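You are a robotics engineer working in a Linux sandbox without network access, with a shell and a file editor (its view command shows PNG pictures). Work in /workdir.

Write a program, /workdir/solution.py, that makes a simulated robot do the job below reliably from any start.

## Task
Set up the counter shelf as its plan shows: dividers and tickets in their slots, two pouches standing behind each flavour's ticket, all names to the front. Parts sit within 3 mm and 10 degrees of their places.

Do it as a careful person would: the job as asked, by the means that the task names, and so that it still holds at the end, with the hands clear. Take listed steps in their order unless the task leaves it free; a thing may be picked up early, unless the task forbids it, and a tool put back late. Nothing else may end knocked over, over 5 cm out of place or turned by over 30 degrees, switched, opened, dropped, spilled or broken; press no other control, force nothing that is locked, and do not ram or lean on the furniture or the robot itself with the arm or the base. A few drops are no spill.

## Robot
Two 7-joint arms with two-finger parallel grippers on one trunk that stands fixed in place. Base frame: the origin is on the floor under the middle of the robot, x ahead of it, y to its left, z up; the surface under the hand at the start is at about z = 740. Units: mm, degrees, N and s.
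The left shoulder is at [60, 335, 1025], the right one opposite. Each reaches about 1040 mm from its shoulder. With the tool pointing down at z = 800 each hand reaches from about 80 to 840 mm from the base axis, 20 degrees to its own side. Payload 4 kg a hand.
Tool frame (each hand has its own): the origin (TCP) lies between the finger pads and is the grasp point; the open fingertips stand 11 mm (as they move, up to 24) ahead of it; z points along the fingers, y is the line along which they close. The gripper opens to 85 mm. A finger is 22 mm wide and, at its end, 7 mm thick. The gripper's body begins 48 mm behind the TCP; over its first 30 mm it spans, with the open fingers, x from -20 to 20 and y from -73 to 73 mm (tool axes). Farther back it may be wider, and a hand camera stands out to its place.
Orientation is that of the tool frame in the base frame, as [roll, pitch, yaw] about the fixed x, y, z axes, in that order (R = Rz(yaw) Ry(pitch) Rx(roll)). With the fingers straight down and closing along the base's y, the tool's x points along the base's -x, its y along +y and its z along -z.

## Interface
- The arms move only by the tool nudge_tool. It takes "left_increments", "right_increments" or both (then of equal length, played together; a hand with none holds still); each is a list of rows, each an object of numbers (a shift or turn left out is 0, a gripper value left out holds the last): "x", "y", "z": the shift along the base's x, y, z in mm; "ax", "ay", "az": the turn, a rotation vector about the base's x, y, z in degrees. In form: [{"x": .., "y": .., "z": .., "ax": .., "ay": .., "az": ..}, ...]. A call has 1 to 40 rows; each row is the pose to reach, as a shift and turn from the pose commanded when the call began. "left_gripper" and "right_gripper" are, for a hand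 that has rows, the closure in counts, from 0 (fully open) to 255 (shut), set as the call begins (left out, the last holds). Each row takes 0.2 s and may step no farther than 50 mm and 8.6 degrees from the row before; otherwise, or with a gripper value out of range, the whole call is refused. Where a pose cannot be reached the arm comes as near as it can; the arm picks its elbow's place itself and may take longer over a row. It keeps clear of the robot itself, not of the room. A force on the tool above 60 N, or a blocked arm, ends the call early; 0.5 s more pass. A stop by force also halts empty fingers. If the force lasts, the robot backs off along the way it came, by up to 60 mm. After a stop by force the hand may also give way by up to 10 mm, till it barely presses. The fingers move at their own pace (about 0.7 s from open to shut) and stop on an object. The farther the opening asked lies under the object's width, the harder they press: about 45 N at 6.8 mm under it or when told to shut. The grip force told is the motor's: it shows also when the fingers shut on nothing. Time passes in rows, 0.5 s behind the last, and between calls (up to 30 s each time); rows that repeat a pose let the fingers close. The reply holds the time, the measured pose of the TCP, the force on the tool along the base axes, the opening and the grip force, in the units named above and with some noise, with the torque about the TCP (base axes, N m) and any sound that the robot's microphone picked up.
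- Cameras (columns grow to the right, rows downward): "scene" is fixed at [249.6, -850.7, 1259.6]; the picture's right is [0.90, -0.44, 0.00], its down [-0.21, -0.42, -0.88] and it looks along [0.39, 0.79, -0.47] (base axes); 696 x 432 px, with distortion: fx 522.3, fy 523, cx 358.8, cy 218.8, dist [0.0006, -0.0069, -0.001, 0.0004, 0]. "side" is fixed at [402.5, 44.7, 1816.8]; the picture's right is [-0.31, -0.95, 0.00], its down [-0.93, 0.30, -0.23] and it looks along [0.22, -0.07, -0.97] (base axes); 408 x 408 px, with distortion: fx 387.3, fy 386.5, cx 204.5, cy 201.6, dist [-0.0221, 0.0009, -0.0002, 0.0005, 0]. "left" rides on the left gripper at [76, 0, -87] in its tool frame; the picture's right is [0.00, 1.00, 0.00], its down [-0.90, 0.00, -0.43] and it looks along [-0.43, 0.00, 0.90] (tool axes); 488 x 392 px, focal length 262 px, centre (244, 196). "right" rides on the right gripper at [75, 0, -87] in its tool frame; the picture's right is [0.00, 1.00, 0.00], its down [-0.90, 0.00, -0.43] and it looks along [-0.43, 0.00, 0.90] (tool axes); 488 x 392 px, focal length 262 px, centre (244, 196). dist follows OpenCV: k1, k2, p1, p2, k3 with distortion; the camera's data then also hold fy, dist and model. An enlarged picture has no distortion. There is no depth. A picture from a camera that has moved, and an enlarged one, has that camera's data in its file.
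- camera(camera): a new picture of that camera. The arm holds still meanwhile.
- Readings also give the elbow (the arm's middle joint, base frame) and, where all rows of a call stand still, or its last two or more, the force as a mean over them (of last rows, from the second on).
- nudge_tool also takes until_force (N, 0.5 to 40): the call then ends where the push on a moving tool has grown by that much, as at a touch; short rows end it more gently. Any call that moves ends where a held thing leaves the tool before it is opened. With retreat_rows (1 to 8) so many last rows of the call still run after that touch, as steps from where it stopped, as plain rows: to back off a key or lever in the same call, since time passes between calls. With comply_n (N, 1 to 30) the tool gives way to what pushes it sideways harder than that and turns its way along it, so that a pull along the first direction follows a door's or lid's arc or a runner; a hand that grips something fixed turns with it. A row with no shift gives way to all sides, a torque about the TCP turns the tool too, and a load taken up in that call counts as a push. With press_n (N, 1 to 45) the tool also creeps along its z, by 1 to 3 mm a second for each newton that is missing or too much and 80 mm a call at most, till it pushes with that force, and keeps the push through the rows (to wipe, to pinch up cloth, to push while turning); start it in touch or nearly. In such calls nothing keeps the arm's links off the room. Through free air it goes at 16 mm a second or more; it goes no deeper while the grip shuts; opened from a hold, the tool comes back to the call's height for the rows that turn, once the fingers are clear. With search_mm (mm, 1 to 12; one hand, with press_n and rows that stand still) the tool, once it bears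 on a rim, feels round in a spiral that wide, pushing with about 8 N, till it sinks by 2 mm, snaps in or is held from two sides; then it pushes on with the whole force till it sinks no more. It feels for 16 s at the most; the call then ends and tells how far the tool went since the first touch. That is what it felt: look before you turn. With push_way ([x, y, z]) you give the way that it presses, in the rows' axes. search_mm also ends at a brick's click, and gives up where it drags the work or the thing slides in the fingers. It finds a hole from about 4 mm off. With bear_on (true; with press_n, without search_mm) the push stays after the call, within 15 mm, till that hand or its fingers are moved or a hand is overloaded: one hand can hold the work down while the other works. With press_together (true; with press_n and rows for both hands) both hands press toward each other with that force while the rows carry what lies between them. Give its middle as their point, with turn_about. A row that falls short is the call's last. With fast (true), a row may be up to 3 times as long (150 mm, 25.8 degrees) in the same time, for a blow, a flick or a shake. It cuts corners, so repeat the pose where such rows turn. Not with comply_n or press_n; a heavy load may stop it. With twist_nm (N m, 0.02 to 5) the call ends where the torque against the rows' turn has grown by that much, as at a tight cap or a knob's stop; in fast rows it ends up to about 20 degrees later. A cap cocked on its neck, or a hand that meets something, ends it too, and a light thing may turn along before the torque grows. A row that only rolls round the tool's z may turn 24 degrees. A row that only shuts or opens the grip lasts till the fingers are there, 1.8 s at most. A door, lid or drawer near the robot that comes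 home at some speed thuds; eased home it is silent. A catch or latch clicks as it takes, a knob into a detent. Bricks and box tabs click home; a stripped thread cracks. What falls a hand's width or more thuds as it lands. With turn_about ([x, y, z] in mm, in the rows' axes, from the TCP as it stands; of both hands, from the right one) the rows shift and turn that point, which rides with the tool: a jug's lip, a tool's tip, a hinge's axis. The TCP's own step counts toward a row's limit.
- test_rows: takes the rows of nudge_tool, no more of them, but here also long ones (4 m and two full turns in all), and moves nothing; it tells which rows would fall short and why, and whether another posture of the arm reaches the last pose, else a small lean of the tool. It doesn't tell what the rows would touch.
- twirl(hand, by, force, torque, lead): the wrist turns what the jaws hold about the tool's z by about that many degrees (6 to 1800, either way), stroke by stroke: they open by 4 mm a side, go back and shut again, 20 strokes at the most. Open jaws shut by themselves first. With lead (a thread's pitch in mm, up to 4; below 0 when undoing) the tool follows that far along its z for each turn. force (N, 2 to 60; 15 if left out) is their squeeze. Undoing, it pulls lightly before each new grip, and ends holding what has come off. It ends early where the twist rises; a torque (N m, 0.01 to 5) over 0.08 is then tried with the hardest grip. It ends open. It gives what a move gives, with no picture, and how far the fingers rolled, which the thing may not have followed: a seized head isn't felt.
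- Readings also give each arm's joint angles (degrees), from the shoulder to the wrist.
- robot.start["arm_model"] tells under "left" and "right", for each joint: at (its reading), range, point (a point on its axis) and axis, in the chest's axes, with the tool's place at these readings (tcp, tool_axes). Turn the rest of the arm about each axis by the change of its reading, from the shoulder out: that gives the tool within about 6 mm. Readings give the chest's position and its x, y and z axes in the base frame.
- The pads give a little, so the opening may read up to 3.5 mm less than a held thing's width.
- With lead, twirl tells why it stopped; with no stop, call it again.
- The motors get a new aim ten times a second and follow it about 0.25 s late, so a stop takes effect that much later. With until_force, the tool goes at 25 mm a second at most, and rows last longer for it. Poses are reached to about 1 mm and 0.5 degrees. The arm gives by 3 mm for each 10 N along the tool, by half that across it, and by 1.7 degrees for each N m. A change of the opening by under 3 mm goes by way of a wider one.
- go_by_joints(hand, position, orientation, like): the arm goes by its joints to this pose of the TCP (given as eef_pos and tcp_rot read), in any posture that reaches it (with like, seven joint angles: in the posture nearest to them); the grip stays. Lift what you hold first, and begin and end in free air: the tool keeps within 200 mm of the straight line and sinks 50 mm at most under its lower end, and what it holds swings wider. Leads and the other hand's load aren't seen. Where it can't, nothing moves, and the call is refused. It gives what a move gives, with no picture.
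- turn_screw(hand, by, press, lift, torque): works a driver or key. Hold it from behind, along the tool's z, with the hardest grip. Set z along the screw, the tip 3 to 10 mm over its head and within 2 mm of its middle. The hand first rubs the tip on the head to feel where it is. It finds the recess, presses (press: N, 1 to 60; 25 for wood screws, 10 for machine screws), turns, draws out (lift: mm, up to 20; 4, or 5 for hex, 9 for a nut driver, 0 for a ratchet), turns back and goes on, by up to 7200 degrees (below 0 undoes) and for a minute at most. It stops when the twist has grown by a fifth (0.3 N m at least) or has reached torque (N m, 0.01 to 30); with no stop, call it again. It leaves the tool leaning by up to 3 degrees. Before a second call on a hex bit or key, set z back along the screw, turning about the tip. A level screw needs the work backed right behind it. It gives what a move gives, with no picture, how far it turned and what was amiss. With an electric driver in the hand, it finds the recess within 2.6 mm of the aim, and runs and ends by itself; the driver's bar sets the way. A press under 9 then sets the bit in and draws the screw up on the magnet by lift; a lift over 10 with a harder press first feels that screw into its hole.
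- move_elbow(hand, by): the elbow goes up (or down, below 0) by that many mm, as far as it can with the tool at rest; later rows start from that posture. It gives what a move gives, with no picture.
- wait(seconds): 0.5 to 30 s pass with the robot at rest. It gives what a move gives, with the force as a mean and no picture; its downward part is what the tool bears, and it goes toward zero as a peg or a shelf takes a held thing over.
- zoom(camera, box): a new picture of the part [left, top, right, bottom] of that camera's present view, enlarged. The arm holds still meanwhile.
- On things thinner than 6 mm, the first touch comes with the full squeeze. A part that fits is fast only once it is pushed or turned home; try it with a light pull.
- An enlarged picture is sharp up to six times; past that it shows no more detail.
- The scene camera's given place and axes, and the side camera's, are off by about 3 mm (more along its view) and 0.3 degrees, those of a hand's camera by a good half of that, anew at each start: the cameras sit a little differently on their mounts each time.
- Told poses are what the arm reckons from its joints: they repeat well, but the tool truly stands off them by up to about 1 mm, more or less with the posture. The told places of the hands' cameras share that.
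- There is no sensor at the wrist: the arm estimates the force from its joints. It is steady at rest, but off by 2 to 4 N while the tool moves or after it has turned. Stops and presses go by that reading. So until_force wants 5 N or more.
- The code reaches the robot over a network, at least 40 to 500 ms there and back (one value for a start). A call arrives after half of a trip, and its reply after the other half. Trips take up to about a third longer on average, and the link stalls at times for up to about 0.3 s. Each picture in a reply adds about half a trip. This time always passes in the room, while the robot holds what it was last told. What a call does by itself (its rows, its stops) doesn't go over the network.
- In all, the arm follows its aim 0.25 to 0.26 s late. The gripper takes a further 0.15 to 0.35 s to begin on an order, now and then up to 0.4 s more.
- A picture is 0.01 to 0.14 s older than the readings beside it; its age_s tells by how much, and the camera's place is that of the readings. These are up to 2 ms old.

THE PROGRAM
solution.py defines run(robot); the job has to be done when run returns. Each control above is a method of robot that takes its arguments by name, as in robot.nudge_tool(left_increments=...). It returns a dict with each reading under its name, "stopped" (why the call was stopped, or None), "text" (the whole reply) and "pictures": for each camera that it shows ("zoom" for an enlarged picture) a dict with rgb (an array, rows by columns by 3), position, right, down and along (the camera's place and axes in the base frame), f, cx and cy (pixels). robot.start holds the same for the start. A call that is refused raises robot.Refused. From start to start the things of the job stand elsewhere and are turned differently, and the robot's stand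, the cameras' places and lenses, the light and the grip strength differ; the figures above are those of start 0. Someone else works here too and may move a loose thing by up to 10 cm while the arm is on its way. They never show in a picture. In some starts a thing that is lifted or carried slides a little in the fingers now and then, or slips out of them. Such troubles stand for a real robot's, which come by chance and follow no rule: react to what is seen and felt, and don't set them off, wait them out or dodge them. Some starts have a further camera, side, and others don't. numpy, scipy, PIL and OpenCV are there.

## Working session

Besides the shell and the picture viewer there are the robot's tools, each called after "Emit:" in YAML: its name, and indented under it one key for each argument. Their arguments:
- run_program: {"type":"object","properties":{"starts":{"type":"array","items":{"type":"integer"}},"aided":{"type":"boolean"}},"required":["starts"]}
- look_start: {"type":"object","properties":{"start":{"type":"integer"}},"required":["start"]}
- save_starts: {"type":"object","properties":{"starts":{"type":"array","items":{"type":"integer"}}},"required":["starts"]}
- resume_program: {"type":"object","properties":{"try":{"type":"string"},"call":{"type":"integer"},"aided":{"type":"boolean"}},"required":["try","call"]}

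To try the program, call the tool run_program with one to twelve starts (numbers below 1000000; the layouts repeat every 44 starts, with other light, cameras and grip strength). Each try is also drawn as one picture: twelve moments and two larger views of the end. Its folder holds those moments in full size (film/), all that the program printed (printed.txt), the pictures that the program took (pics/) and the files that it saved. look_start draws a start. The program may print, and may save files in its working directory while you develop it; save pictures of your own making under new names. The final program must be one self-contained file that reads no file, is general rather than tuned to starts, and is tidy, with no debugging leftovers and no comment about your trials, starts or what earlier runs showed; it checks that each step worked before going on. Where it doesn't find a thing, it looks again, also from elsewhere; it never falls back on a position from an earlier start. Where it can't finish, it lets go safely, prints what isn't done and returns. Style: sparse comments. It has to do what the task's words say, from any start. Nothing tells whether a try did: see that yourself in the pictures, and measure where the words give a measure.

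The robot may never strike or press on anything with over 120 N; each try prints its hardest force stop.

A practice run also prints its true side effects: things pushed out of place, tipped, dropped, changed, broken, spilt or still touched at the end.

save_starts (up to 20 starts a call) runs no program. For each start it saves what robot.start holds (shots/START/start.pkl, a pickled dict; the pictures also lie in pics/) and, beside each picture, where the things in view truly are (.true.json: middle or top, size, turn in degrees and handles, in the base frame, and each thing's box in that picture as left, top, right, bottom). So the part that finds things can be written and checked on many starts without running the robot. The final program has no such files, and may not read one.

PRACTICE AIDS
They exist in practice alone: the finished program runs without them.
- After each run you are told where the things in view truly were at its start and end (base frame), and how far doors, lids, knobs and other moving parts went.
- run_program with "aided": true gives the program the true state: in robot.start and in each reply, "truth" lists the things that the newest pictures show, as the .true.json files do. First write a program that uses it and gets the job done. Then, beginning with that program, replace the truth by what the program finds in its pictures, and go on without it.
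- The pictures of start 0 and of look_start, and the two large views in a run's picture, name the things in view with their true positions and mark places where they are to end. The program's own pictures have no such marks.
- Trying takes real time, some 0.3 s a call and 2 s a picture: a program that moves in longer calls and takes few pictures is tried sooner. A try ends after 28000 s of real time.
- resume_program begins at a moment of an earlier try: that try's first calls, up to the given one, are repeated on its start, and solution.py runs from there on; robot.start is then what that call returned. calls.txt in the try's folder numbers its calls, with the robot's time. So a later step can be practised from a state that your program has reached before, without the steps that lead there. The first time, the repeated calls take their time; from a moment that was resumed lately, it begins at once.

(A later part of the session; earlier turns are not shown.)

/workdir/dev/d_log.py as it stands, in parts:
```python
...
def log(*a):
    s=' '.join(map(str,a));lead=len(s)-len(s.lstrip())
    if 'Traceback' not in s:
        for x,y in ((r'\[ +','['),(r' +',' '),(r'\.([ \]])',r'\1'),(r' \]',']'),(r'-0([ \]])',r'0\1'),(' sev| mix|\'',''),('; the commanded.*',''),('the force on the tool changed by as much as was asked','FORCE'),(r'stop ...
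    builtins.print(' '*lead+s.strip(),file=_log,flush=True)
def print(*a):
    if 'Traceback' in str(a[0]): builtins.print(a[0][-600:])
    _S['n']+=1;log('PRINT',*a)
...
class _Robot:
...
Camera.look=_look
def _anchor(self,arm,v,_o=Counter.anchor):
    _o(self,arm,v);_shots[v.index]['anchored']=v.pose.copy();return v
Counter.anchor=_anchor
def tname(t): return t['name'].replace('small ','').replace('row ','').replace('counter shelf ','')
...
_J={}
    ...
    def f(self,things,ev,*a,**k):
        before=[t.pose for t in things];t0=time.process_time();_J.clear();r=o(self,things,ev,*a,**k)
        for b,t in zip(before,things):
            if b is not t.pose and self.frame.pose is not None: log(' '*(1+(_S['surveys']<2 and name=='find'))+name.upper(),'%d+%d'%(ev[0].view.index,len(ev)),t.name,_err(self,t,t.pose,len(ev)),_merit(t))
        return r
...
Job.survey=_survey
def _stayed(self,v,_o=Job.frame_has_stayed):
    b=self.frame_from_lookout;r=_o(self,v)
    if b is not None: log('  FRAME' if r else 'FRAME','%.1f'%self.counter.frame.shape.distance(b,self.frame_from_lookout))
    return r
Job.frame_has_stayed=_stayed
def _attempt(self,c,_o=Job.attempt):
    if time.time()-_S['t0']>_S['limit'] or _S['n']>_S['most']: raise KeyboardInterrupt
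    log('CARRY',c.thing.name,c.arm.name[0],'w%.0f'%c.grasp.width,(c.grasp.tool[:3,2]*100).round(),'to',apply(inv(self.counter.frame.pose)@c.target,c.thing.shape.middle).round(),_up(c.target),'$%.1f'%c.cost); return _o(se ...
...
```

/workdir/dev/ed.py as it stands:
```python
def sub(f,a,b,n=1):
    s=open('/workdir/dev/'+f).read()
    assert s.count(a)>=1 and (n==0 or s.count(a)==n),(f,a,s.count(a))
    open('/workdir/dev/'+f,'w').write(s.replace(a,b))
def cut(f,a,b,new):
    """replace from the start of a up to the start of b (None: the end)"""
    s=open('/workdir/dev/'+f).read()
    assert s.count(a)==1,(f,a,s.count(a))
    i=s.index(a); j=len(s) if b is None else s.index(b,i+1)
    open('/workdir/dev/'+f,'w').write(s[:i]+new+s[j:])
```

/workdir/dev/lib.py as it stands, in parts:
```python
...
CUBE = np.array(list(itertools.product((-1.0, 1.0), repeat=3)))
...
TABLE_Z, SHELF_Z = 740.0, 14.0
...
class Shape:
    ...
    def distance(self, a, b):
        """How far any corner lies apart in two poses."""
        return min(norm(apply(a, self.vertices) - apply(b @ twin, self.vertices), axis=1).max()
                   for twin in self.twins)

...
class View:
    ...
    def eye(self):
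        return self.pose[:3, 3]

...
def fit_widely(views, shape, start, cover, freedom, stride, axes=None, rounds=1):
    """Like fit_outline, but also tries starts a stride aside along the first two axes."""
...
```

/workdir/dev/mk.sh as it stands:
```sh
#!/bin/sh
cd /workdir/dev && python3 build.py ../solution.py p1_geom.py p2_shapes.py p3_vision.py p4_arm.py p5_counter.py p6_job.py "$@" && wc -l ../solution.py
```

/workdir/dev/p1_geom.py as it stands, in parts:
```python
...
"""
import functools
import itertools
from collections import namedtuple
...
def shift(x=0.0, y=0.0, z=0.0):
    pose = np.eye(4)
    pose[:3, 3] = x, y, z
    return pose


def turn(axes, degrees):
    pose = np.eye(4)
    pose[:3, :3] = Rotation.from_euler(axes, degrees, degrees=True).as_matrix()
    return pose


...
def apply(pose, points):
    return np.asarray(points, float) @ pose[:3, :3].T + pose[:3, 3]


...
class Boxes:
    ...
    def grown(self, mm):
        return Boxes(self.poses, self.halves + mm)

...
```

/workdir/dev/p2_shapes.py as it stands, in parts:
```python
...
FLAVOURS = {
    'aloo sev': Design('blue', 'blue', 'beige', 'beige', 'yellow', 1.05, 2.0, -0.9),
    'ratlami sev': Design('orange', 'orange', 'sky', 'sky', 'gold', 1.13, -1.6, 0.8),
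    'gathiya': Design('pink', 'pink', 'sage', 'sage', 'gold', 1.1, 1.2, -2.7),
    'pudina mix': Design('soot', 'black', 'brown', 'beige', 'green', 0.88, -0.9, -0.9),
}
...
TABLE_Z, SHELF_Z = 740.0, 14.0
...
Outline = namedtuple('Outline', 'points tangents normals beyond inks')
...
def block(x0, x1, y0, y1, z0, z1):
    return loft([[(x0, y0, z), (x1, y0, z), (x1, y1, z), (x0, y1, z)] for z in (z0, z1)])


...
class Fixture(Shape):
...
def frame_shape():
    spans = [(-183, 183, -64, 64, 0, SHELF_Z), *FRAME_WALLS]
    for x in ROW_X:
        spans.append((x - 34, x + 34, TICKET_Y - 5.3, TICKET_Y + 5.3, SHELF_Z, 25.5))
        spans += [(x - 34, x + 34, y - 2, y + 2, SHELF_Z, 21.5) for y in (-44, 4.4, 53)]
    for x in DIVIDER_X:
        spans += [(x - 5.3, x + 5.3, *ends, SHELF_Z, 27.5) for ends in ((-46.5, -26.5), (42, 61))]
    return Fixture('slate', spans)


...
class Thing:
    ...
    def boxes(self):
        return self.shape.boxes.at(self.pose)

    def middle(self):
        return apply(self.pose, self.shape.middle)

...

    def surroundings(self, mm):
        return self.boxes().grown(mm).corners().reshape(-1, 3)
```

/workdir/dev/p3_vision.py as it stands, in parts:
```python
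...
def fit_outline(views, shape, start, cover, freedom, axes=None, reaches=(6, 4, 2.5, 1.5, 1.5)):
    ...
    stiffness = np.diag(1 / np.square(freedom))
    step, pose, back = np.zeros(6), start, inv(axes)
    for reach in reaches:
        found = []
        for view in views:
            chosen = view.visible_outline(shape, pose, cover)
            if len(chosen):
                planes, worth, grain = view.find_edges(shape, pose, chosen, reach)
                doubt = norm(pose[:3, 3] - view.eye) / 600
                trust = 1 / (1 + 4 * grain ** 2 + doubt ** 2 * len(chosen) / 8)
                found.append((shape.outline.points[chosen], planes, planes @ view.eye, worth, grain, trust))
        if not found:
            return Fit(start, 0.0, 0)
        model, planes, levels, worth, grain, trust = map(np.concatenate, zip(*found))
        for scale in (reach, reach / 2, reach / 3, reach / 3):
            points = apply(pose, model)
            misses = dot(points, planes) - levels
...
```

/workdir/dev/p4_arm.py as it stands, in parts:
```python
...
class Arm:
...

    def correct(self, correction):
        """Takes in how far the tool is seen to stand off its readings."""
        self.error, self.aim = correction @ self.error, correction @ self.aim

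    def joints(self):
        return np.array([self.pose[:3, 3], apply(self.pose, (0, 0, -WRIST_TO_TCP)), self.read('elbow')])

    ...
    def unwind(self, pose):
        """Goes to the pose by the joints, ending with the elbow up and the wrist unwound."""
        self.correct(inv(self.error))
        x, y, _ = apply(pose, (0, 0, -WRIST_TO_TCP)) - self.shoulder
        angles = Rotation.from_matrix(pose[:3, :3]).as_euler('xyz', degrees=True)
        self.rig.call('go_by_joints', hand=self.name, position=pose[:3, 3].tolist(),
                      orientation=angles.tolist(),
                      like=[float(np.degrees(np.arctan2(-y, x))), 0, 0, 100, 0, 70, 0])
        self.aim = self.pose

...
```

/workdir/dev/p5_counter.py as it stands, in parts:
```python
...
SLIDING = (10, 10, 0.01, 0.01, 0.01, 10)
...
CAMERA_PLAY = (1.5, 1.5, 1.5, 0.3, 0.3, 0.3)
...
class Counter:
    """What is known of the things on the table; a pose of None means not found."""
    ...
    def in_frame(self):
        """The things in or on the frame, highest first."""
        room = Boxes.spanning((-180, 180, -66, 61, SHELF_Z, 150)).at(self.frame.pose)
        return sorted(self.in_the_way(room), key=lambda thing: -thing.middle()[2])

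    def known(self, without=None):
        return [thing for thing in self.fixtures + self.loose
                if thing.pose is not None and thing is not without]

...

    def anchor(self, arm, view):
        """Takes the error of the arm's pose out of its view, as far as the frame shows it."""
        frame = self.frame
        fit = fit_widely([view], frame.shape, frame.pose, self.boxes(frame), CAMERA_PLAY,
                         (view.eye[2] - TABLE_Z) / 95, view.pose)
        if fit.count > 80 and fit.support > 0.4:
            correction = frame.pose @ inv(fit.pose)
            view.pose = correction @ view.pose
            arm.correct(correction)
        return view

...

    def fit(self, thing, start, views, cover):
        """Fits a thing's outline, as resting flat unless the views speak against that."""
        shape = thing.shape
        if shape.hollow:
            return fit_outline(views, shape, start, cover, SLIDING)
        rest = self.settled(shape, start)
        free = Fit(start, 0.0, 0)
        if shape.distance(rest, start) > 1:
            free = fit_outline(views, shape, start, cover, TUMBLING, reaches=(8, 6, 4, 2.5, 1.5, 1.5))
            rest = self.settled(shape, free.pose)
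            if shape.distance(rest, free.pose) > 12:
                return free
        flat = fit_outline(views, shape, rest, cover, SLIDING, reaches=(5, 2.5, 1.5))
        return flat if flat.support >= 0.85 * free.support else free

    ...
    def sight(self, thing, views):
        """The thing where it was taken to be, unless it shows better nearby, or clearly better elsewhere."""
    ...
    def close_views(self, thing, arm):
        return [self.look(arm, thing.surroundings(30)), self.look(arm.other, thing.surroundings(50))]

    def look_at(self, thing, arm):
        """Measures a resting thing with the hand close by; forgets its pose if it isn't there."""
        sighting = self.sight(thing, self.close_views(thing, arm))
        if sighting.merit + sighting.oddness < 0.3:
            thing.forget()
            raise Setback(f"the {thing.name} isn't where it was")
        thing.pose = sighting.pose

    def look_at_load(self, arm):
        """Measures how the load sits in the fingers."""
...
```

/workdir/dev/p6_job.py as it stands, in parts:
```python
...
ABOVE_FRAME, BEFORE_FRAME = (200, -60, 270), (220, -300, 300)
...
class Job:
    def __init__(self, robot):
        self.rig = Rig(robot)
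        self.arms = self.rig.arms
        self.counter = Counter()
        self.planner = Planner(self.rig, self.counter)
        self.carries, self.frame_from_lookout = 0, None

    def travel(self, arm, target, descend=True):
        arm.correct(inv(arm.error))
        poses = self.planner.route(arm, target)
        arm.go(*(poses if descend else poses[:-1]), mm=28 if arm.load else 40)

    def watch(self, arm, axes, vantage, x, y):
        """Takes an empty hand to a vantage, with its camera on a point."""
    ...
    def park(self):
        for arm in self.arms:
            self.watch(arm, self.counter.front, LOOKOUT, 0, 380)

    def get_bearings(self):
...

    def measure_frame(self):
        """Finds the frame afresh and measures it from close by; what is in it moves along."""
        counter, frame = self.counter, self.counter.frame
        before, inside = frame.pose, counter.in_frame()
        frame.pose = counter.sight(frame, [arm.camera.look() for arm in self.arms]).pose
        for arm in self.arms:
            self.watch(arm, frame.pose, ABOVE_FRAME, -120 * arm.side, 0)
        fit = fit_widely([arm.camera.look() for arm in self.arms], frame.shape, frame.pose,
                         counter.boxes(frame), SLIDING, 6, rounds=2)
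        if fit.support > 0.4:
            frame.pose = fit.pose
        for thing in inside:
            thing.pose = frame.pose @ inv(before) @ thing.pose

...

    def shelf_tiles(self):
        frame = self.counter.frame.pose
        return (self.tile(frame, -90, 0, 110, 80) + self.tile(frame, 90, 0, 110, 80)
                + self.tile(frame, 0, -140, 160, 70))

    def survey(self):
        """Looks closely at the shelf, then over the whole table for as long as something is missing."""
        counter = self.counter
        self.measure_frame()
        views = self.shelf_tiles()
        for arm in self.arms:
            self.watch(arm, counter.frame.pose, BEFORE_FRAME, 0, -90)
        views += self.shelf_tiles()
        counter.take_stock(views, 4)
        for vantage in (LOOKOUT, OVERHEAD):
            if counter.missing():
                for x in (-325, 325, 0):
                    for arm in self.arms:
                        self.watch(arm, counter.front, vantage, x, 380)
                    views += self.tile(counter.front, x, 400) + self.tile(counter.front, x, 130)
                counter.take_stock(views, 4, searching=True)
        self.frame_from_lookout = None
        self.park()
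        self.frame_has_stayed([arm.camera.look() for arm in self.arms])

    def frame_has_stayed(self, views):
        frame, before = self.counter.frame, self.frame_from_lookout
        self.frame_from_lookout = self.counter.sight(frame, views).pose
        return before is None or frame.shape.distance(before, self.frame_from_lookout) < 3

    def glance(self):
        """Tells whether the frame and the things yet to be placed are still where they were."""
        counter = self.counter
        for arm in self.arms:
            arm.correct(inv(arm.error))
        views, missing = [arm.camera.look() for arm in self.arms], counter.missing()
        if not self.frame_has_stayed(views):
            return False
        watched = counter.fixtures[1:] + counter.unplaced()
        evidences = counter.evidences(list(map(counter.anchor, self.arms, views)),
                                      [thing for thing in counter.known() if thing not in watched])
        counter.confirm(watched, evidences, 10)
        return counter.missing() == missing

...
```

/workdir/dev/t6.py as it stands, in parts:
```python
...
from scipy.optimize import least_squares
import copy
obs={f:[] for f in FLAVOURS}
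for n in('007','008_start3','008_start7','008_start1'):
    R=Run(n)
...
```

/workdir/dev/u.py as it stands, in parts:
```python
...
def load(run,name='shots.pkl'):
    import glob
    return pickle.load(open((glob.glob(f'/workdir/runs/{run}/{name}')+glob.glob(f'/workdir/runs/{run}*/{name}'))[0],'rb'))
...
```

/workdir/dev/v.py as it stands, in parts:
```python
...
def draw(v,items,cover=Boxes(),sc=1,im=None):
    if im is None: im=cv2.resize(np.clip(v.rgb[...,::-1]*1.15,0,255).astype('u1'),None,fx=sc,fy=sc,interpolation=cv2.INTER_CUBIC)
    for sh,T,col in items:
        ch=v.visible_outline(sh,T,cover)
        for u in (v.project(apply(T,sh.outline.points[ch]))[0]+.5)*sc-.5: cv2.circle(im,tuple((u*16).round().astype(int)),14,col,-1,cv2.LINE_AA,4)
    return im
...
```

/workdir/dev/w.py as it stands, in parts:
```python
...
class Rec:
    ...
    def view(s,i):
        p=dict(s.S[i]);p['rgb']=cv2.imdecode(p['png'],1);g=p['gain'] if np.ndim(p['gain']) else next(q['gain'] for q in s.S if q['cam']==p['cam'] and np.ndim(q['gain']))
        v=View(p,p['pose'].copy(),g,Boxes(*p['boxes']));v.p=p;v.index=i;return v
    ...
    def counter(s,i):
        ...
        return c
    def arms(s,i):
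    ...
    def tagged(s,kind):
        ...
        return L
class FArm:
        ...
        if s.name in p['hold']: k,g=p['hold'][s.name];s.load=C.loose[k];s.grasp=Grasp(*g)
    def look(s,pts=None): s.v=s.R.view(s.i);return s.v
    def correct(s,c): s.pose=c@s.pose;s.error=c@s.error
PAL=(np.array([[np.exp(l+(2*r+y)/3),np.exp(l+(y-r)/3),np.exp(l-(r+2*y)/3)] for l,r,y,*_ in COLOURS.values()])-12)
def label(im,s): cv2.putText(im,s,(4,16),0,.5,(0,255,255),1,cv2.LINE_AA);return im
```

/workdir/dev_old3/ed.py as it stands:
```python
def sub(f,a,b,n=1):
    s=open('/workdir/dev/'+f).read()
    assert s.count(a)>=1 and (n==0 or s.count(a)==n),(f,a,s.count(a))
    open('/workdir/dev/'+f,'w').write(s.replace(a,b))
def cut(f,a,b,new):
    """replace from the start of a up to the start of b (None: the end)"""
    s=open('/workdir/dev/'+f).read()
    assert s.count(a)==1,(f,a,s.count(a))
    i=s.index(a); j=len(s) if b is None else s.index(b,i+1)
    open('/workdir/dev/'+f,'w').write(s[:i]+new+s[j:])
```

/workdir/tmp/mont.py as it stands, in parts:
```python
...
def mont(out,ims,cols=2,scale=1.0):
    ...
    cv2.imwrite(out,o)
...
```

```bash
cd /workdir && cp -r dev dev_old4 && cd dev && python3 - <<'E'
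from ed import *
sub('p2_shapes.py',"""    return Fixture('slate', spans)
""","""    return Fixture('slate', spans, [block(*span) for span in [(-183, 183, -64, 64, 2.5, SHELF_Z), *spans[1:]]])
""")
sub('p2_shapes.py',"""    def surroundings(self, mm):""","""    def outline(self, axes):
        pose = inv(axes) @ self.pose
        points, *ways, inks = self.shape.outline
        return Outline(apply(pose, points), *(way @ pose[:3, :3].T for way in ways), inks)

    def surroundings(self, mm):""")
sub('p1_geom.py',"import functools\n","import copy\nimport functools\n")
sub('p5_counter.py',"""    def anchor(self, arm, view):""","""    def fit_shelf(self, views, freedom, stride, axes=None, without=None):
        \"\"\"Fits the frame together with the plates that are seated in it.\"\"\"
        frame, shelf, unplaced = self.frame, copy.copy(self.frame.shape), self.unplaced()
        outlines = [thing.outline(frame.pose) for thing in self.known(without)
                    if thing is frame or isinstance(thing.shape, Plate) and thing not in unplaced]
        shelf.outline = Outline(*map(np.concatenate, zip(*outlines)))
        return fit_widely(views, shelf, frame.pose, self.boxes(frame).grown(-0.2), freedom, stride, axes)

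    def anchor(self, arm, view):""")
E
cat > t38.py <<'E'
from w import *
import pickle
rows=[]
for n in sys.argv[2:]:
    R=Rec(n)
    for i,p in enumerate(R.S):
        if i<6 or i>480: continue
        c=R.counter(i);v=R.view(i);a=p['cam'];r=p['reading'];F=c.frame
        if i==12: F0=F.pose
        if i<12: continue
        for t in c.known():
            if t is not F: t.pose=F0@inv(F.pose)@t.pose
        F.pose=F0
        err=p['T'][a]@inv(shift(*r[a+'_eef_pos'])@turn('xyz',r[a+'_tcp_rot']));v.pose=inv(err)@v.pose
        kind='wide' if p['f']<263 and not p['tag'] else 'tile' if not p['tag'] else 'close' if p['tag'][2]==a else 'far'
        if kind=='far' and i%3: continue
        t=c.loose[p['tag'][1]] if p['tag'] else None
        m=apply(inv(F.pose),t.middle()) if t else np.array([0,0,30.]);h=v.eye[2]-740
        fit=c.fit_shelf([v],CAMERA_PLAY,h/95,v.pose,t)
        rows.append((n,i,a,kind,h,fit.count,fit.support,apply(inv(F.pose)@fit.pose,m)-m,m))
pickle.dump(rows,open('/workdir/tmp/anch%s.pkl'%sys.argv[1],'wb'))
E
(python3 t38.py a 012_start8 012_start5 & sleep 3; python3 t38.py b 012_start3 012_start2; wait)
cat > t39.py <<'E'
import pickle,numpy as np
from numpy.linalg import norm
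np.set_printoptions(precision=2,suppress=True,linewidth=170)
rows=pickle.load(open('/workdir/tmp/ancha.pkl','rb'))+pickle.load(open('/workdir/tmp/anchb.pkl','rb'))
rows=[r for r in rows if r[5]>80]
for n in sorted({r[0] for r in rows}):
  for a in ('left','right'):
    for k,lo,hi in (('close',0,999),('tile',0,285),('tile',285,350),('wide',400,999),('far',0,999)):
        L=[r for r in rows if r[0]==n and r[2]==a and r[3]==k and lo<r[4]<hi and (k!='close' or (abs(r[8][0])<170 and r[8][1]>-70))]
        if L:
            D=np.array([r[7] for r in L]);m=np.median(D,0);o=norm(D-m,axis=1)
            print(n[-1],a[0],k,len(L),'med',m.round(1),'dev',np.percentile(o,(50,90,100)).round(1),'sup',np.percentile([r[6] for r in L],(0,50)),[(r[1],r[5]) for r,x in zip(L,o) if x>3][:5])
E
python3 t39.py
```

```text
2 l close 29 med [ 3.9 -0.2 -0.6] dev [0.5 1.3 3.7] sup [0.49 0.73] [(88, 177)]
2 l tile 16 med [2.7 0.4 1. ] dev [0.3 0.9 1. ] sup [0.68 0.77] []
2 l tile 18 med [ 2.4 -1.3  0.5] dev [0.4 0.6 1. ] sup [0.7  0.78] []
2 l wide 35 med [ 2.2 -0.   2. ] dev [0.3 1.8 3.2] sup [0.57 0.63] [(32, 941)]
2 l far 14 med [ 1.2 -0.3  1. ] dev [0.5 0.7 2. ] sup [0.56 0.72] []
2 r close 33 med [ 2.  -1.   0.4] dev [1.  2.4 2.8] sup [0.49 0.63] []
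2 r tile 16 med [ 0.2 -0.3  0.2] dev [0.2 0.4 0.4] sup [0.58 0.68] []
2 r tile 18 med [0.9 1.7 1.5] dev [0.2 0.9 1.2] sup [0.62 0.69] []
2 r wide 34 med [-2.1  0.   2.1] dev [0.4 1.4 3.6] sup [0.49 0.57] [(33, 949), (45, 1003)]
2 r far 10 med [-0.8 -0.2  0.9] dev [0.3 0.6 0.9] sup [0.59 0.72] []
3 l close 20 med [-0.1  0.1 -0.6] dev [0.3 0.5 0.6] sup [0.64 0.73] []
3 l tile 19 med [-0.2 -0.  -0.5] dev [0.3 0.4 0.4] sup [0.69 0.76] []
3 l tile 21 med [-0.1 -0.4 -0.4] dev [0.3 0.5 0.6] sup [0.71 0.74] []
3 l wide 39 med [ 0.3 -0.4  0. ] dev [0.5 1.  1.4] sup [0.58 0.66] []
3 l far 13 med [-0.4  0.1 -0.4] dev [0.2 0.3 0.4] sup [0.64 0.7 ] []
3 r close 50 med [-0.3 -0.  -0.6] dev [0.3 0.6 1. ] sup [0.56 0.69] []
3 r tile 19 med [-0.   0.3 -0.4] dev [0.2 0.3 0.4] sup [0.71 0.74] []
3 r tile 21 med [ 0.4  0.  -0.2] dev [0.4 0.6 0.7] sup [0.66 0.72] []
3 r wide 39 med [-1.  -0.4  0.8] dev [0.7 1.  1.8] sup [0.65 0.69] []
3 r far 6 med [0.  0.5 0.2] dev [0.2 0.5 0.7] sup [0.65 0.69] []
5 l close 43 med [ 0.3 -0.8 -0.1] dev [0.5 1.4 2.8] sup [0.55 0.72] []
5 l tile 19 med [ 0.3 -0.  -0.1] dev [0.3 0.5 0.6] sup [0.67 0.72] []
5 l tile 21 med [ 0.6 -0.4 -0.1] dev [0.2 0.6 0.7] sup [0.68 0.78] []
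5 l wide 36 med [ 0.6 -1.1  0. ] dev [0.4 2.5 2.7] sup [0.5  0.54] []
5 l far 8 med [-0.5 -1.4 -1.6] dev [0.5 2.4 4.7] sup [0.6  0.66] [(183, 87)]
5 r close 29 med [ 0.3 -0.2 -0.6] dev [0.6 1.1 1.8] sup [0.54 0.64] []
5 r tile 19 med [ 0.3 -0.2 -0.6] dev [0.2 0.3 0.3] sup [0.6  0.67] []
5 r tile 21 med [ 0.4 -0.7 -0.9] dev [0.4 0.5 0.5] sup [0.63 0.69] []
5 r wide 36 med [ 0.6 -0.2 -0. ] dev [0.8 2.4 2.7] sup [0.46 0.53] []
5 r far 10 med [ 1.3 -0.1 -1.8] dev [0.4 0.9 1.1] sup [0.61 0.62] []
8 l close 14 med [ 0.4 -0.  -0.3] dev [0.3 0.6 0.7] sup [0.74 0.77] []
8 l tile 16 med [-0.2  0.4 -0.5] dev [0.1 0.3 0.3] sup [0.7  0.78] []
8 l tile 15 med [-0.1 -0.7 -1. ] dev [0.2 0.4 0.6] sup [0.73 0.77] []
8 l wide 34 med [-0.5 -0.6 -0.3] dev [0.8 1.2 1.3] sup [0.6  0.67] []
8 l far 19 med [-0.5 -0.3 -0.7] dev [0.3 0.5 5.3] sup [0.63 0.72] [(321, 82)]
8 r close 57 med [ 1.  -0.  -0.4] dev [0.4 1.2 3.5] sup [0.63 0.77] [(282, 749)]
8 r tile 15 med [ 0.9  0.3 -0.6] dev [0.3 0.6 0.7] sup [0.68 0.73] []
8 r tile 15 med [ 1.8  0.1 -1.3] dev [0.4 0.5 0.7] sup [0.7  0.73] []
8 r wide 34 med [0.3 1.3 0.4] dev [0.6 1.8 2.1] sup [0.6  0.63] []
8 r far 4 med [ 1.1  1.7 -0.3] dev [0.2 0.6 0.7] sup [0.64 0.68] []
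```

```bash
cd /workdir/dev && cat > t40.py <<'E'
from w import *
for n in sys.argv[1:]:
    R=Rec(n);last={}
    for i,p in enumerate(R.S):
        for t in p['truth'] or ():
            if any(k in t['name'] for k in ('frame','rack','tray')):
                k=(t['name'],t['centre'][1]>R.frame()[1,3]+100);v=(tuple(t['centre']),t['yaw'])
                if k in last and last[k]!=v: print(n,i,round(p['clock']),k[0],last[k],'->',v,p['tag'])
                last[k]=v
E
python3 t40.py 012_start{0,1,2,3,4,5,6,8} 2>&1 | head -40
```

```text
(no output)
```

```bash
cd /workdir/dev && python3 - <<'E'
import pickle,numpy as np
np.set_printoptions(precision=1,suppress=True,linewidth=170)
rows=pickle.load(open('/workdir/tmp/ancha.pkl','rb'))+pickle.load(open('/workdir/tmp/anchb.pkl','rb'))
for n,a,k,lo,hi in (('2','left','close',0,999),('2','right','close',0,999),('8','right','close',270,300),('5','left','wide',0,250),('5','left','close',0,240)):
    print(n,a,k,' '.join('%d:%s'%(r[1],','.join('%.0f'%x for x in r[7])) for r in rows if r[0][-1]==n and r[2]==a and r[3]==k and lo<r[1]<hi and r[5]>80 and (abs(r[8][0])<170 and r[8][1]>-70)))
E
cat > t36.py <<'E'
from w import *
ims=[]
for a in sys.argv[1:]:
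  n,*I=a.split(':');R=Rec(n)
  for i in map(int,I):
    c=R.counter(i);f=c.frame;cover=c.boxes(f);p=R.S[i];v=R.view(i);a=p['cam'];r=p['reading']
    err=p['T'][a]@inv(shift(*r[a+'_eef_pos'])@turn('xyz',r[a+'_tcp_rot']));v.pose=inv(err)@v.pose
    fit=c.fit_shelf([v],CAMERA_PLAY,(v.eye[2]-740)/95,v.pose,c.loose[p['tag'][1]] if p['tag'] else None)
    im=draw(v,[(f.shape,f.pose,(0,0,255)),(f.shape,fit.pose,(0,255,0))],cover,2)
    ims.append(label(im,'%s %d %.2f'%(n,i,fit.support)))
mont('/workdir/tmp/a.png',ims,2)
E
python3 t36.py 012_start8:282 012_start2:88
```

```text
2 left close 36:4,-0,-0 38:4,-0,-1 40:4,-0,-0 42:4,-0,-0 72:4,-0,-1 74:4,-0,-2 76:3,-0,-1 78:4,-0,-1 84:3,-0,-1 86:3,-0,-2 88:0,-0,-1 90:3,-0,-1 196:4,-2,-0 198:4,-0,-0 200:4,0,-1 202:4,0,-0 268:4,-0,-0 270:4,-0,-1 272:4,-1,-1 274:4,-0,-0 346:4,0,-1 348:4,0,-1 350:4,0,-1 352:4,0,-0 444:4,0,-1 446:4,0,-1 448:4,0,-1 450:4,0,-0 452:4,0,-1
2 right close 48:2,-1,0 50:2,-2,0 52:3,-1,1 54:2,-2,1 60:2,-1,1 62:3,-3,0 64:2,-2,-0 66:2,-1,1 96:4,-0,0 98:4,-0,1 100:4,-0,1 102:4,-0,1 142:0,1,-0 144:0,1,-0 146:1,1,0 148:0,1,-0 184:3,-3,0 186:2,-2,0 188:2,-2,0 190:2,-3,1 220:1,-0,1 222:2,-1,0 224:2,-1,0 226:2,-1,0 244:2,-1,1 246:2,-1,1 248:2,-0,0 250:2,-1,0 398:2,-2,0 470:2,-1,1 472:2,-1,1 474:2,-1,0 476:2,-1,0
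8 right close 282:0,-3,0 284:1,-2,0 286:1,-2,0 288:1,-0,0
5 left wide 32:-0,-2,-2 44:-0,-2,-2 46:-0,-2,-2 48:0,0,-0 62:-0,-3,-2 74:-0,-3,-2 86:0,-2,-2 98:-0,-2,-2 110:0,-2,-1 122:0,-2,-1 134:0,-2,-1 146:1,-2,-1 148:1,-2,-1 150:-0,-0,-0 164:1,-2,-1 176:1,-2,-0 188:1,-2,-1 200:1,-1,-0 202:1,-1,-0 204:1,-1,0 218:1,-1,0 230:1,-1,0 242:1,-1,0
5 left close 36:0,-1,0 38:0,-2,-1 40:0,-1,-0 42:0,-1,-0 90:-0,-1,-0 92:0,-2,-1 94:0,-1,-1 96:0,-1,-0 102:1,-1,0 104:1,-1,1 106:1,-1,-0 108:1,-1,0 168:-0,-3,0 170:-0,-1,-0 172:0,-0,0 174:0,-0,-0 222:-1,0,1 224:0,0,1 226:1,0,1 228:0,0,1
```

View /workdir/tmp/a.png

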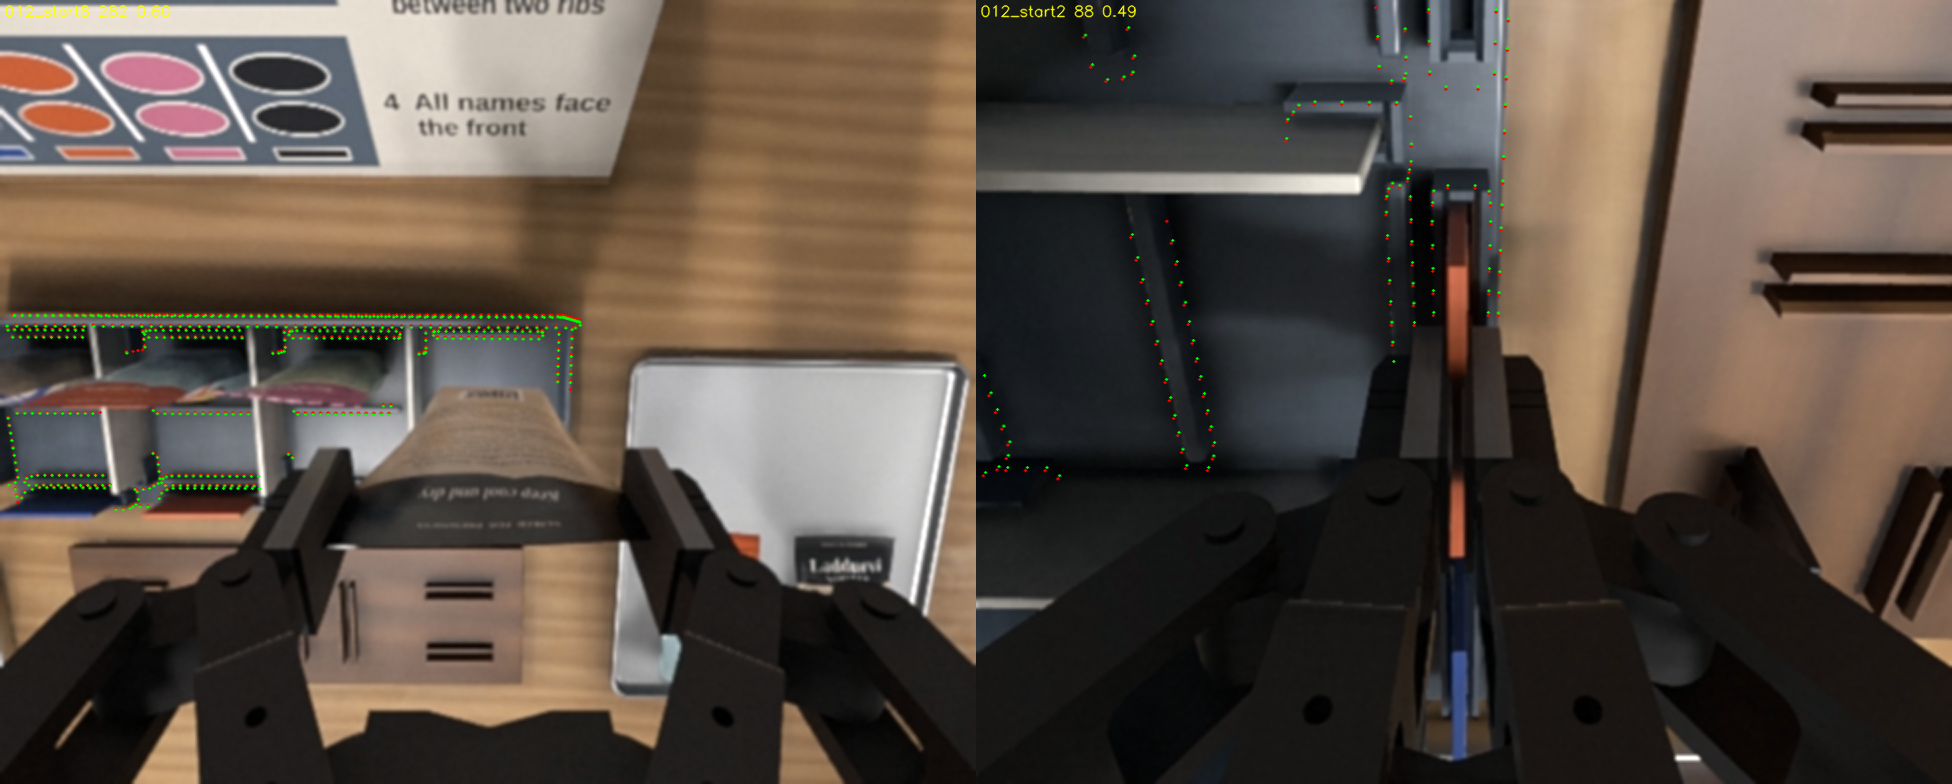

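```bash
cd /workdir/dev && python3 - <<'E'
from ed import *
cut('p5_counter.py',"    def anchor(self, arm, view):","    def fit(self, thing, start",'''    def move_frame(self, pose):
        """Gives the frame a new pose; what is in it moves along."""
        move = pose @ inv(self.frame.pose)
        for thing in [*self.in_frame(), self.frame]:
            thing.pose = move @ thing.pose

    def anchor(self, arm, view, without=None):
        """Takes the error of the arm's pose out of its view, as far as the frame shows it."""
        view.pose = inv(arm.error) @ view.pose
        fit = self.fit_shelf([view], CAMERA_PLAY, max(3, (view.eye[2] - TABLE_Z) / 100), view.pose, without)
        if fit.count > 120 and fit.support > 0.45:
            arm.correct(self.frame.pose @ inv(fit.pose))
        view.pose = arm.error @ view.pose
        return view

''')
cut('p5_counter.py',"        return [self.look(arm, thing.surroundings(30))","    def look_at(self",'''        return [self.anchor(hand, hand.camera.look(thing.surroundings(margin)), thing)
                for hand, margin in ((arm, 30), (arm.other, 50))]

''')
cut('p4_arm.py',"    def correct(self, correction):","    def joints(self)",'''    def correct(self, error=np.eye(4)):
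        """Takes in how far the tool is seen to stand off its readings."""
        self.error, self.aim = error, error @ inv(self.error) @ self.aim

''')
sub('p4_arm.py',"self.correct(inv(self.error))","self.correct()")
sub('p6_job.py',"""        arm.correct(inv(arm.error))
        poses = self.planner""","""        arm.correct()
        poses = self.planner""")
cut('p6_job.py',"    def measure_frame(self):","    def shelf_tiles",'''    def frame_has_moved(self, views):
        counter, frame = self.counter, self.counter.frame
        pose = counter.sight(frame, views).pose
        moved = frame.shape.distance(pose, frame.pose) > 7
        if moved:
            counter.move_frame(pose)
        return moved

    def measure_frame(self):
        counter = self.counter
        for arm in self.arms:
            self.watch(arm, counter.frame.pose, ABOVE_FRAME, -120 * arm.side, 0)
        fit = counter.fit_shelf([arm.camera.look() for arm in self.arms], SLIDING, 6)
        if fit.support > 0.4:
            counter.move_frame(fit.pose)

    def tile(self, axes, x, y, half_x=170, half_y=140):
        region = apply(axes, CUBE * (half_x, half_y, 45) + (x, y, 45))
        return [self.counter.anchor(arm, arm.camera.look(region)) for arm in self.arms]

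''')
cut('p6_job.py',"        self.frame_from_lookout = None\n        self.park()","    def glance","        self.park()\n\n")
sub('p6_job.py',"""        for arm in self.arms:
            arm.correct(inv(arm.error))
        views, missing""","        views, missing")
sub('p6_job.py',"if not self.frame_has_stayed(views):","if self.frame_has_moved(views):")
sub('p6_job.py',"self.carries, self.frame_from_lookout = 0, None","self.carries = 0")
cut('d_log.py',"def _anchor(","Counter.anchor=","""def _anchor(self,arm,v,*a,_o=Counter.anchor):
    _o(self,arm,v,*a);_shots[v.index]['anchored']=v.pose.copy();return v
""")
cut('d_log.py',"def _stayed(","def _attempt","""def _moved(self,v,_o=Job.frame_has_moved):
    f=self.counter.frame;b=f.pose;r=_o(self,v);log('FRAME' if r else '  FRAME','%.1f'%f.shape.distance(b,_J[f].pose));return r
Job.frame_has_moved=_moved
""")
sub('w.py',"    def look(s,pts=None): s.v=s.R.view(s.i);return s.v\n    def correct(s,c): s.pose=c@s.pose;s.error=c@s.error\n",
"""        r=p['reading'];s.error=s.pose@inv(shift(*r[s.name+'_eef_pos'])@turn('xyz',r[s.name+'_tcp_rot']))
    def look(s,pts=None): s.v=s.R.view(s.i);return s.v
    def correct(s,e): s.pose=e@inv(s.error)@s.pose;s.error=e
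""")
E
cat > t41.py <<'E'
# in-frame look_at / look_at_load replay with fresh anchors
from w import *
import pickle
rows=[]
lib.CAMERA_PLAY=eval(sys.argv[2])
for n in sys.argv[3:]:
    R=Rec(n)
    for kind in ('at','load'):
      for i in R.tagged(kind):
        c=R.counter(i);t=c.loose[R.S[i]['tag'][1]];arm=R.arms(i)
        if kind=='load': t.pose=arm.pose@inv(arm.grasp.tool)
        m=apply(inv(c.frame.pose),t.pose[:3,3])
        if abs(m[0])>170 or not -62<m[1]<60 or m[2]>45: continue
        try: c.look_at(t,arm) if kind=='at' else c.look_at_load(arm)
        except Setback: print('lost',n,i);continue
        rows.append((n[-1],i,kind,t.name,R.err(i,t)[0],m))
pickle.dump(rows,open('/workdir/tmp/fr%s.pkl'%sys.argv[1],'wb'))
E
cat > t42.py <<'E'
import pickle,sys,numpy as np
np.set_printoptions(precision=2,suppress=True,linewidth=170)
for f in sys.argv[1:]:
  rows=pickle.load(open('/workdir/tmp/fr%s.pkl'%f,'rb'));print('==',f)
  for kind in ('load','at'):
    for k in ('divider','ticket','aloo sev pouch','ratlami sev pouch','gathiya pouch','pudina mix pouch'):
        L=[r for r in rows if r[2]==kind and k in r[3]];E=np.array([r[4] for r in L])
        print(kind,k[:7],len(L),E.mean(0),E.std(0),[(r[0],r[1]) for r in L if abs(r[4]).max()>2.8])
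E
(python3 t41.py a "(1.5,1.5,1.5,.3,.3,.3)" 012_start{2,3,5,8} & sleep 3; python3 t41.py b "(1.2,1.2,.6,.12,.12,.25)" 012_start{2,3,5,8}; wait); python3 t42.py a b
```

```text
== a
load divider 24 [ 0.55  0.15 -0.15] [0.53 0.73 0.85] []
load ticket 48 [-0.03 -0.16  0.82] [0.98 0.44 1.01] [('3', 92), ('3', 98), ('8', 122), ('8', 126)]
load aloo se 24 [ 0.42 -0.72 -0.77] [0.67 0.45 0.73] []
load ratlami 12 [ 0.02  0.6  -0.14] [0.31 0.5  0.57] []
load gathiya 26 [ 0.49  0.22 -0.21] [0.52 0.35 0.64] []
load pudina  10 [ 0.85  1.69 -1.14] [0.5  0.96 0.66] [('5', 224), ('5', 226)]
at divider 12 [0.49 0.04 0.  ] [0.37 0.38 0.  ] []
at ticket 16 [-9.91 -6.78 -0.37] [39.24 25.88  1.45] [('2', 148)]
at aloo se 16 [ 0.49 -0.91  0.25] [0.51 0.37 0.  ] []
at ratlami 6 [-0.31  0.29 -0.75] [0.64 0.4  0.  ] []
at gathiya 19 [0.41 0.44 0.25] [0.4  0.42 0.  ] []
at pudina  5 [0.55 0.54 0.25] [0.68 0.49 0.  ] []
== b
load divider 24 [0.45 0.44 0.36] [0.55 1.95 1.98] [('2', 52), ('5', 68), ('5', 80), ('5', 82), ('8', 38)]
load ticket 48 [-0.07 -0.09  0.44] [1.04 0.43 0.85] [('3', 92), ('3', 94), ('3', 98)]
load aloo se 24 [ 0.5  -0.82 -0.9 ] [0.48 0.47 0.8 ] []
load ratlami 12 [ 0.12  0.52 -0.48] [0.27 0.47 0.71] []
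load gathiya 26 [ 0.47  0.18 -0.34] [0.55 0.37 0.52] []
load pudina  10 [ 0.88  1.89 -0.7 ] [0.58 1.08 0.84] [('5', 226), ('8', 286)]
at divider 12 [ 0.41 -0.43  0.  ] [0.46 1.01 0.  ] []
at ticket 16 [-9.99 -6.73 -0.6 ] [39.34 25.54  2.34] [('2', 148)]
at aloo se 16 [ 0.59 -1.05  0.25] [0.81 0.54 0.  ] []
at ratlami 6 [-0.25  0.19 -0.75] [0.73 0.46 0.  ] []
at gathiya 19 [0.46 0.38 0.25] [0.36 0.43 0.  ] []
at pudina  5 [0.55 0.5  0.25] [0.82 0.54 0.  ] []
```

```bash
cd /workdir/dev && cat > t43.py <<'E'
# replay + draw
from w import *
ims=[]
for a in sys.argv[1:]:
  n,*I=a.split(':');R=Rec(n)
  for i in map(int,I):
    c=R.counter(i);t=c.loose[R.S[i]['tag'][1]];arm=R.arms(i)
    try: c.look_at(t,arm) if R.S[i]['tag'][0]=='at' else c.look_at_load(arm)
    except Setback as e: print(e);continue
    e,T=R.err(i,t);print(n,i,e,T and (T['yaw'],T['tilt']),t.pose[2,:3])
    for v in (arm.v,arm.other.v): ims.append(label(draw(v,[(t.shape,t.pose,(0,255,0))],c.boxes(t),1,np.clip(255*(v.rgb[...,::-1]/200)**.75,0,255).astype('u1').copy()),'%s %d'%(n,v.index)))
mont('/workdir/tmp/a.png',ims,4)
E
python3 t43.py 012_start5:224:228 012_start8:286 012_start3:92
```

```text
012_start5 224 [ 0.32  2.83 -1.41] (-92.0, 2) [0.01 0.   1.  ]
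012_start5 228 [1.79 0.41 0.25] (-89.0, 0) [0. 0. 1.]
012_start8 286 [ 0.77  2.49 -2.02] (-91.0, 1) [ 0.01 -0.04  1.  ]
012_start3 92 [-3.3  -0.38  1.32] (-90.0, 0) [0. 0. 1.]
```

View /workdir/tmp/a.png

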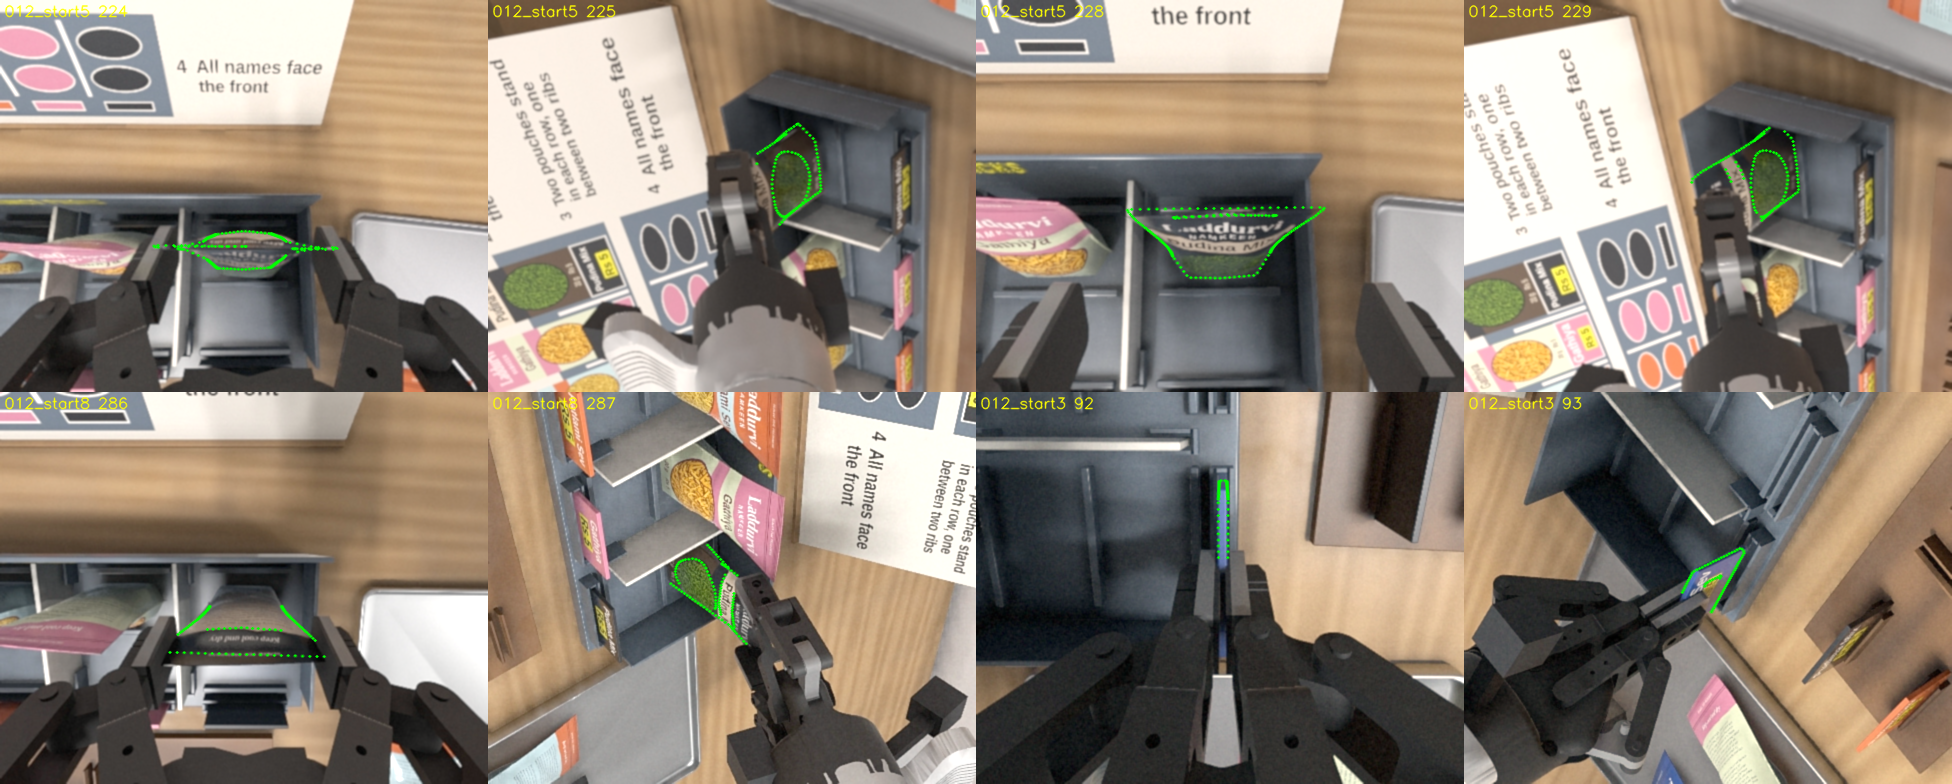

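```bash
cd /workdir/dev && python3 - <<'E'
from ed import *
sub('p2_shapes.py',"1.05, 2.0, -0.9","1.05, 1.0, -0.9")
sub('p2_shapes.py',"1.13, -1.6, 0.8","1.13, -1.2, 0.8")
sub('p2_shapes.py',"1.1, 1.2, -2.7","1.1, 1.5, -2.7")
sub('p2_shapes.py',"0.88, -0.9, -0.9","0.88, 0.0, -0.9")
sub('p3_vision.py',"doubt = norm(pose[:3, 3] - view.eye) / 600","doubt = np.hypot(DOUBT, norm(pose[:3, 3] - view.eye) / 800)")
sub('t41.py',"lib.CAMERA_PLAY=eval","lib.DOUBT=eval")
E
(python3 t41.py a 0.4 012_start{2,3,5,8} & sleep 3; python3 t41.py b 0.8 012_start{2,3,5,8}; wait); python3 t42.py a b
```

```text
== a
load divider 24 [ 0.51  0.16 -0.05] [0.43 0.62 0.57] []
load ticket 48 [-0.08 -0.12  0.69] [1.06 0.44 0.95] [('3', 92), ('3', 94), ('3', 98), ('8', 122)]
load aloo se 24 [ 0.43 -0.43 -0.84] [0.77 0.46 0.75] []
load ratlami 12 [-0.02  0.39 -0.24] [0.25 0.47 0.58] []
load gathiya 26 [ 0.49  0.18 -0.29] [0.54 0.35 0.6 ] []
load pudina  10 [ 0.8   1.55 -0.81] [0.55 1.08 0.81] [('5', 226), ('8', 286)]
at divider 12 [0.48 0.05 0.  ] [0.39 0.39 0.  ] []
at ticket 16 [-10.02  -6.86  -0.37] [40.54 26.25  1.45] [('2', 148)]
at aloo se 16 [ 0.35 -0.67  0.25] [0.44 0.39 0.  ] []
at ratlami 6 [-0.25  0.2  -0.75] [0.79 0.41 0.  ] []
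at gathiya 19 [0.48 0.1  0.25] [0.43 0.65 0.  ] []
at pudina  5 [0.73 0.36 0.25] [0.48 0.53 0.  ] []
== b
load divider 24 [ 0.39  0.18 -0.19] [0.81 0.76 0.87] [('5', 40)]
load ticket 48 [ 0.01 -0.09  0.46] [1.08 0.45 0.91] [('3', 92), ('3', 94), ('3', 98)]
load aloo se 24 [ 0.47 -0.47 -0.82] [0.54 0.39 0.69] []
load ratlami 12 [ 0.21  0.33 -0.4 ] [0.32 0.45 0.48] []
load gathiya 26 [ 0.51  0.18 -0.28] [0.53 0.34 0.55] []
load pudina  10 [ 0.76  1.43 -0.66] [0.59 1.08 0.65] [('5', 226), ('8', 286)]
at divider 12 [0.44 0.03 0.  ] [0.41 0.46 0.  ] []
at ticket 16 [ 4.69  3.78 -1.91] [16.39 14.95  7.38] [('2', 148)]
at aloo se 16 [ 0.42 -0.71  0.25] [0.52 0.38 0.  ] []
at ratlami 6 [-0.2   0.28 -0.75] [0.81 0.43 0.  ] []
at gathiya 19 [0.52 0.18 0.25] [0.5  0.44 0.  ] []
at pudina  5 [0.72 0.21 0.25] [0.56 0.49 0.  ] []
```

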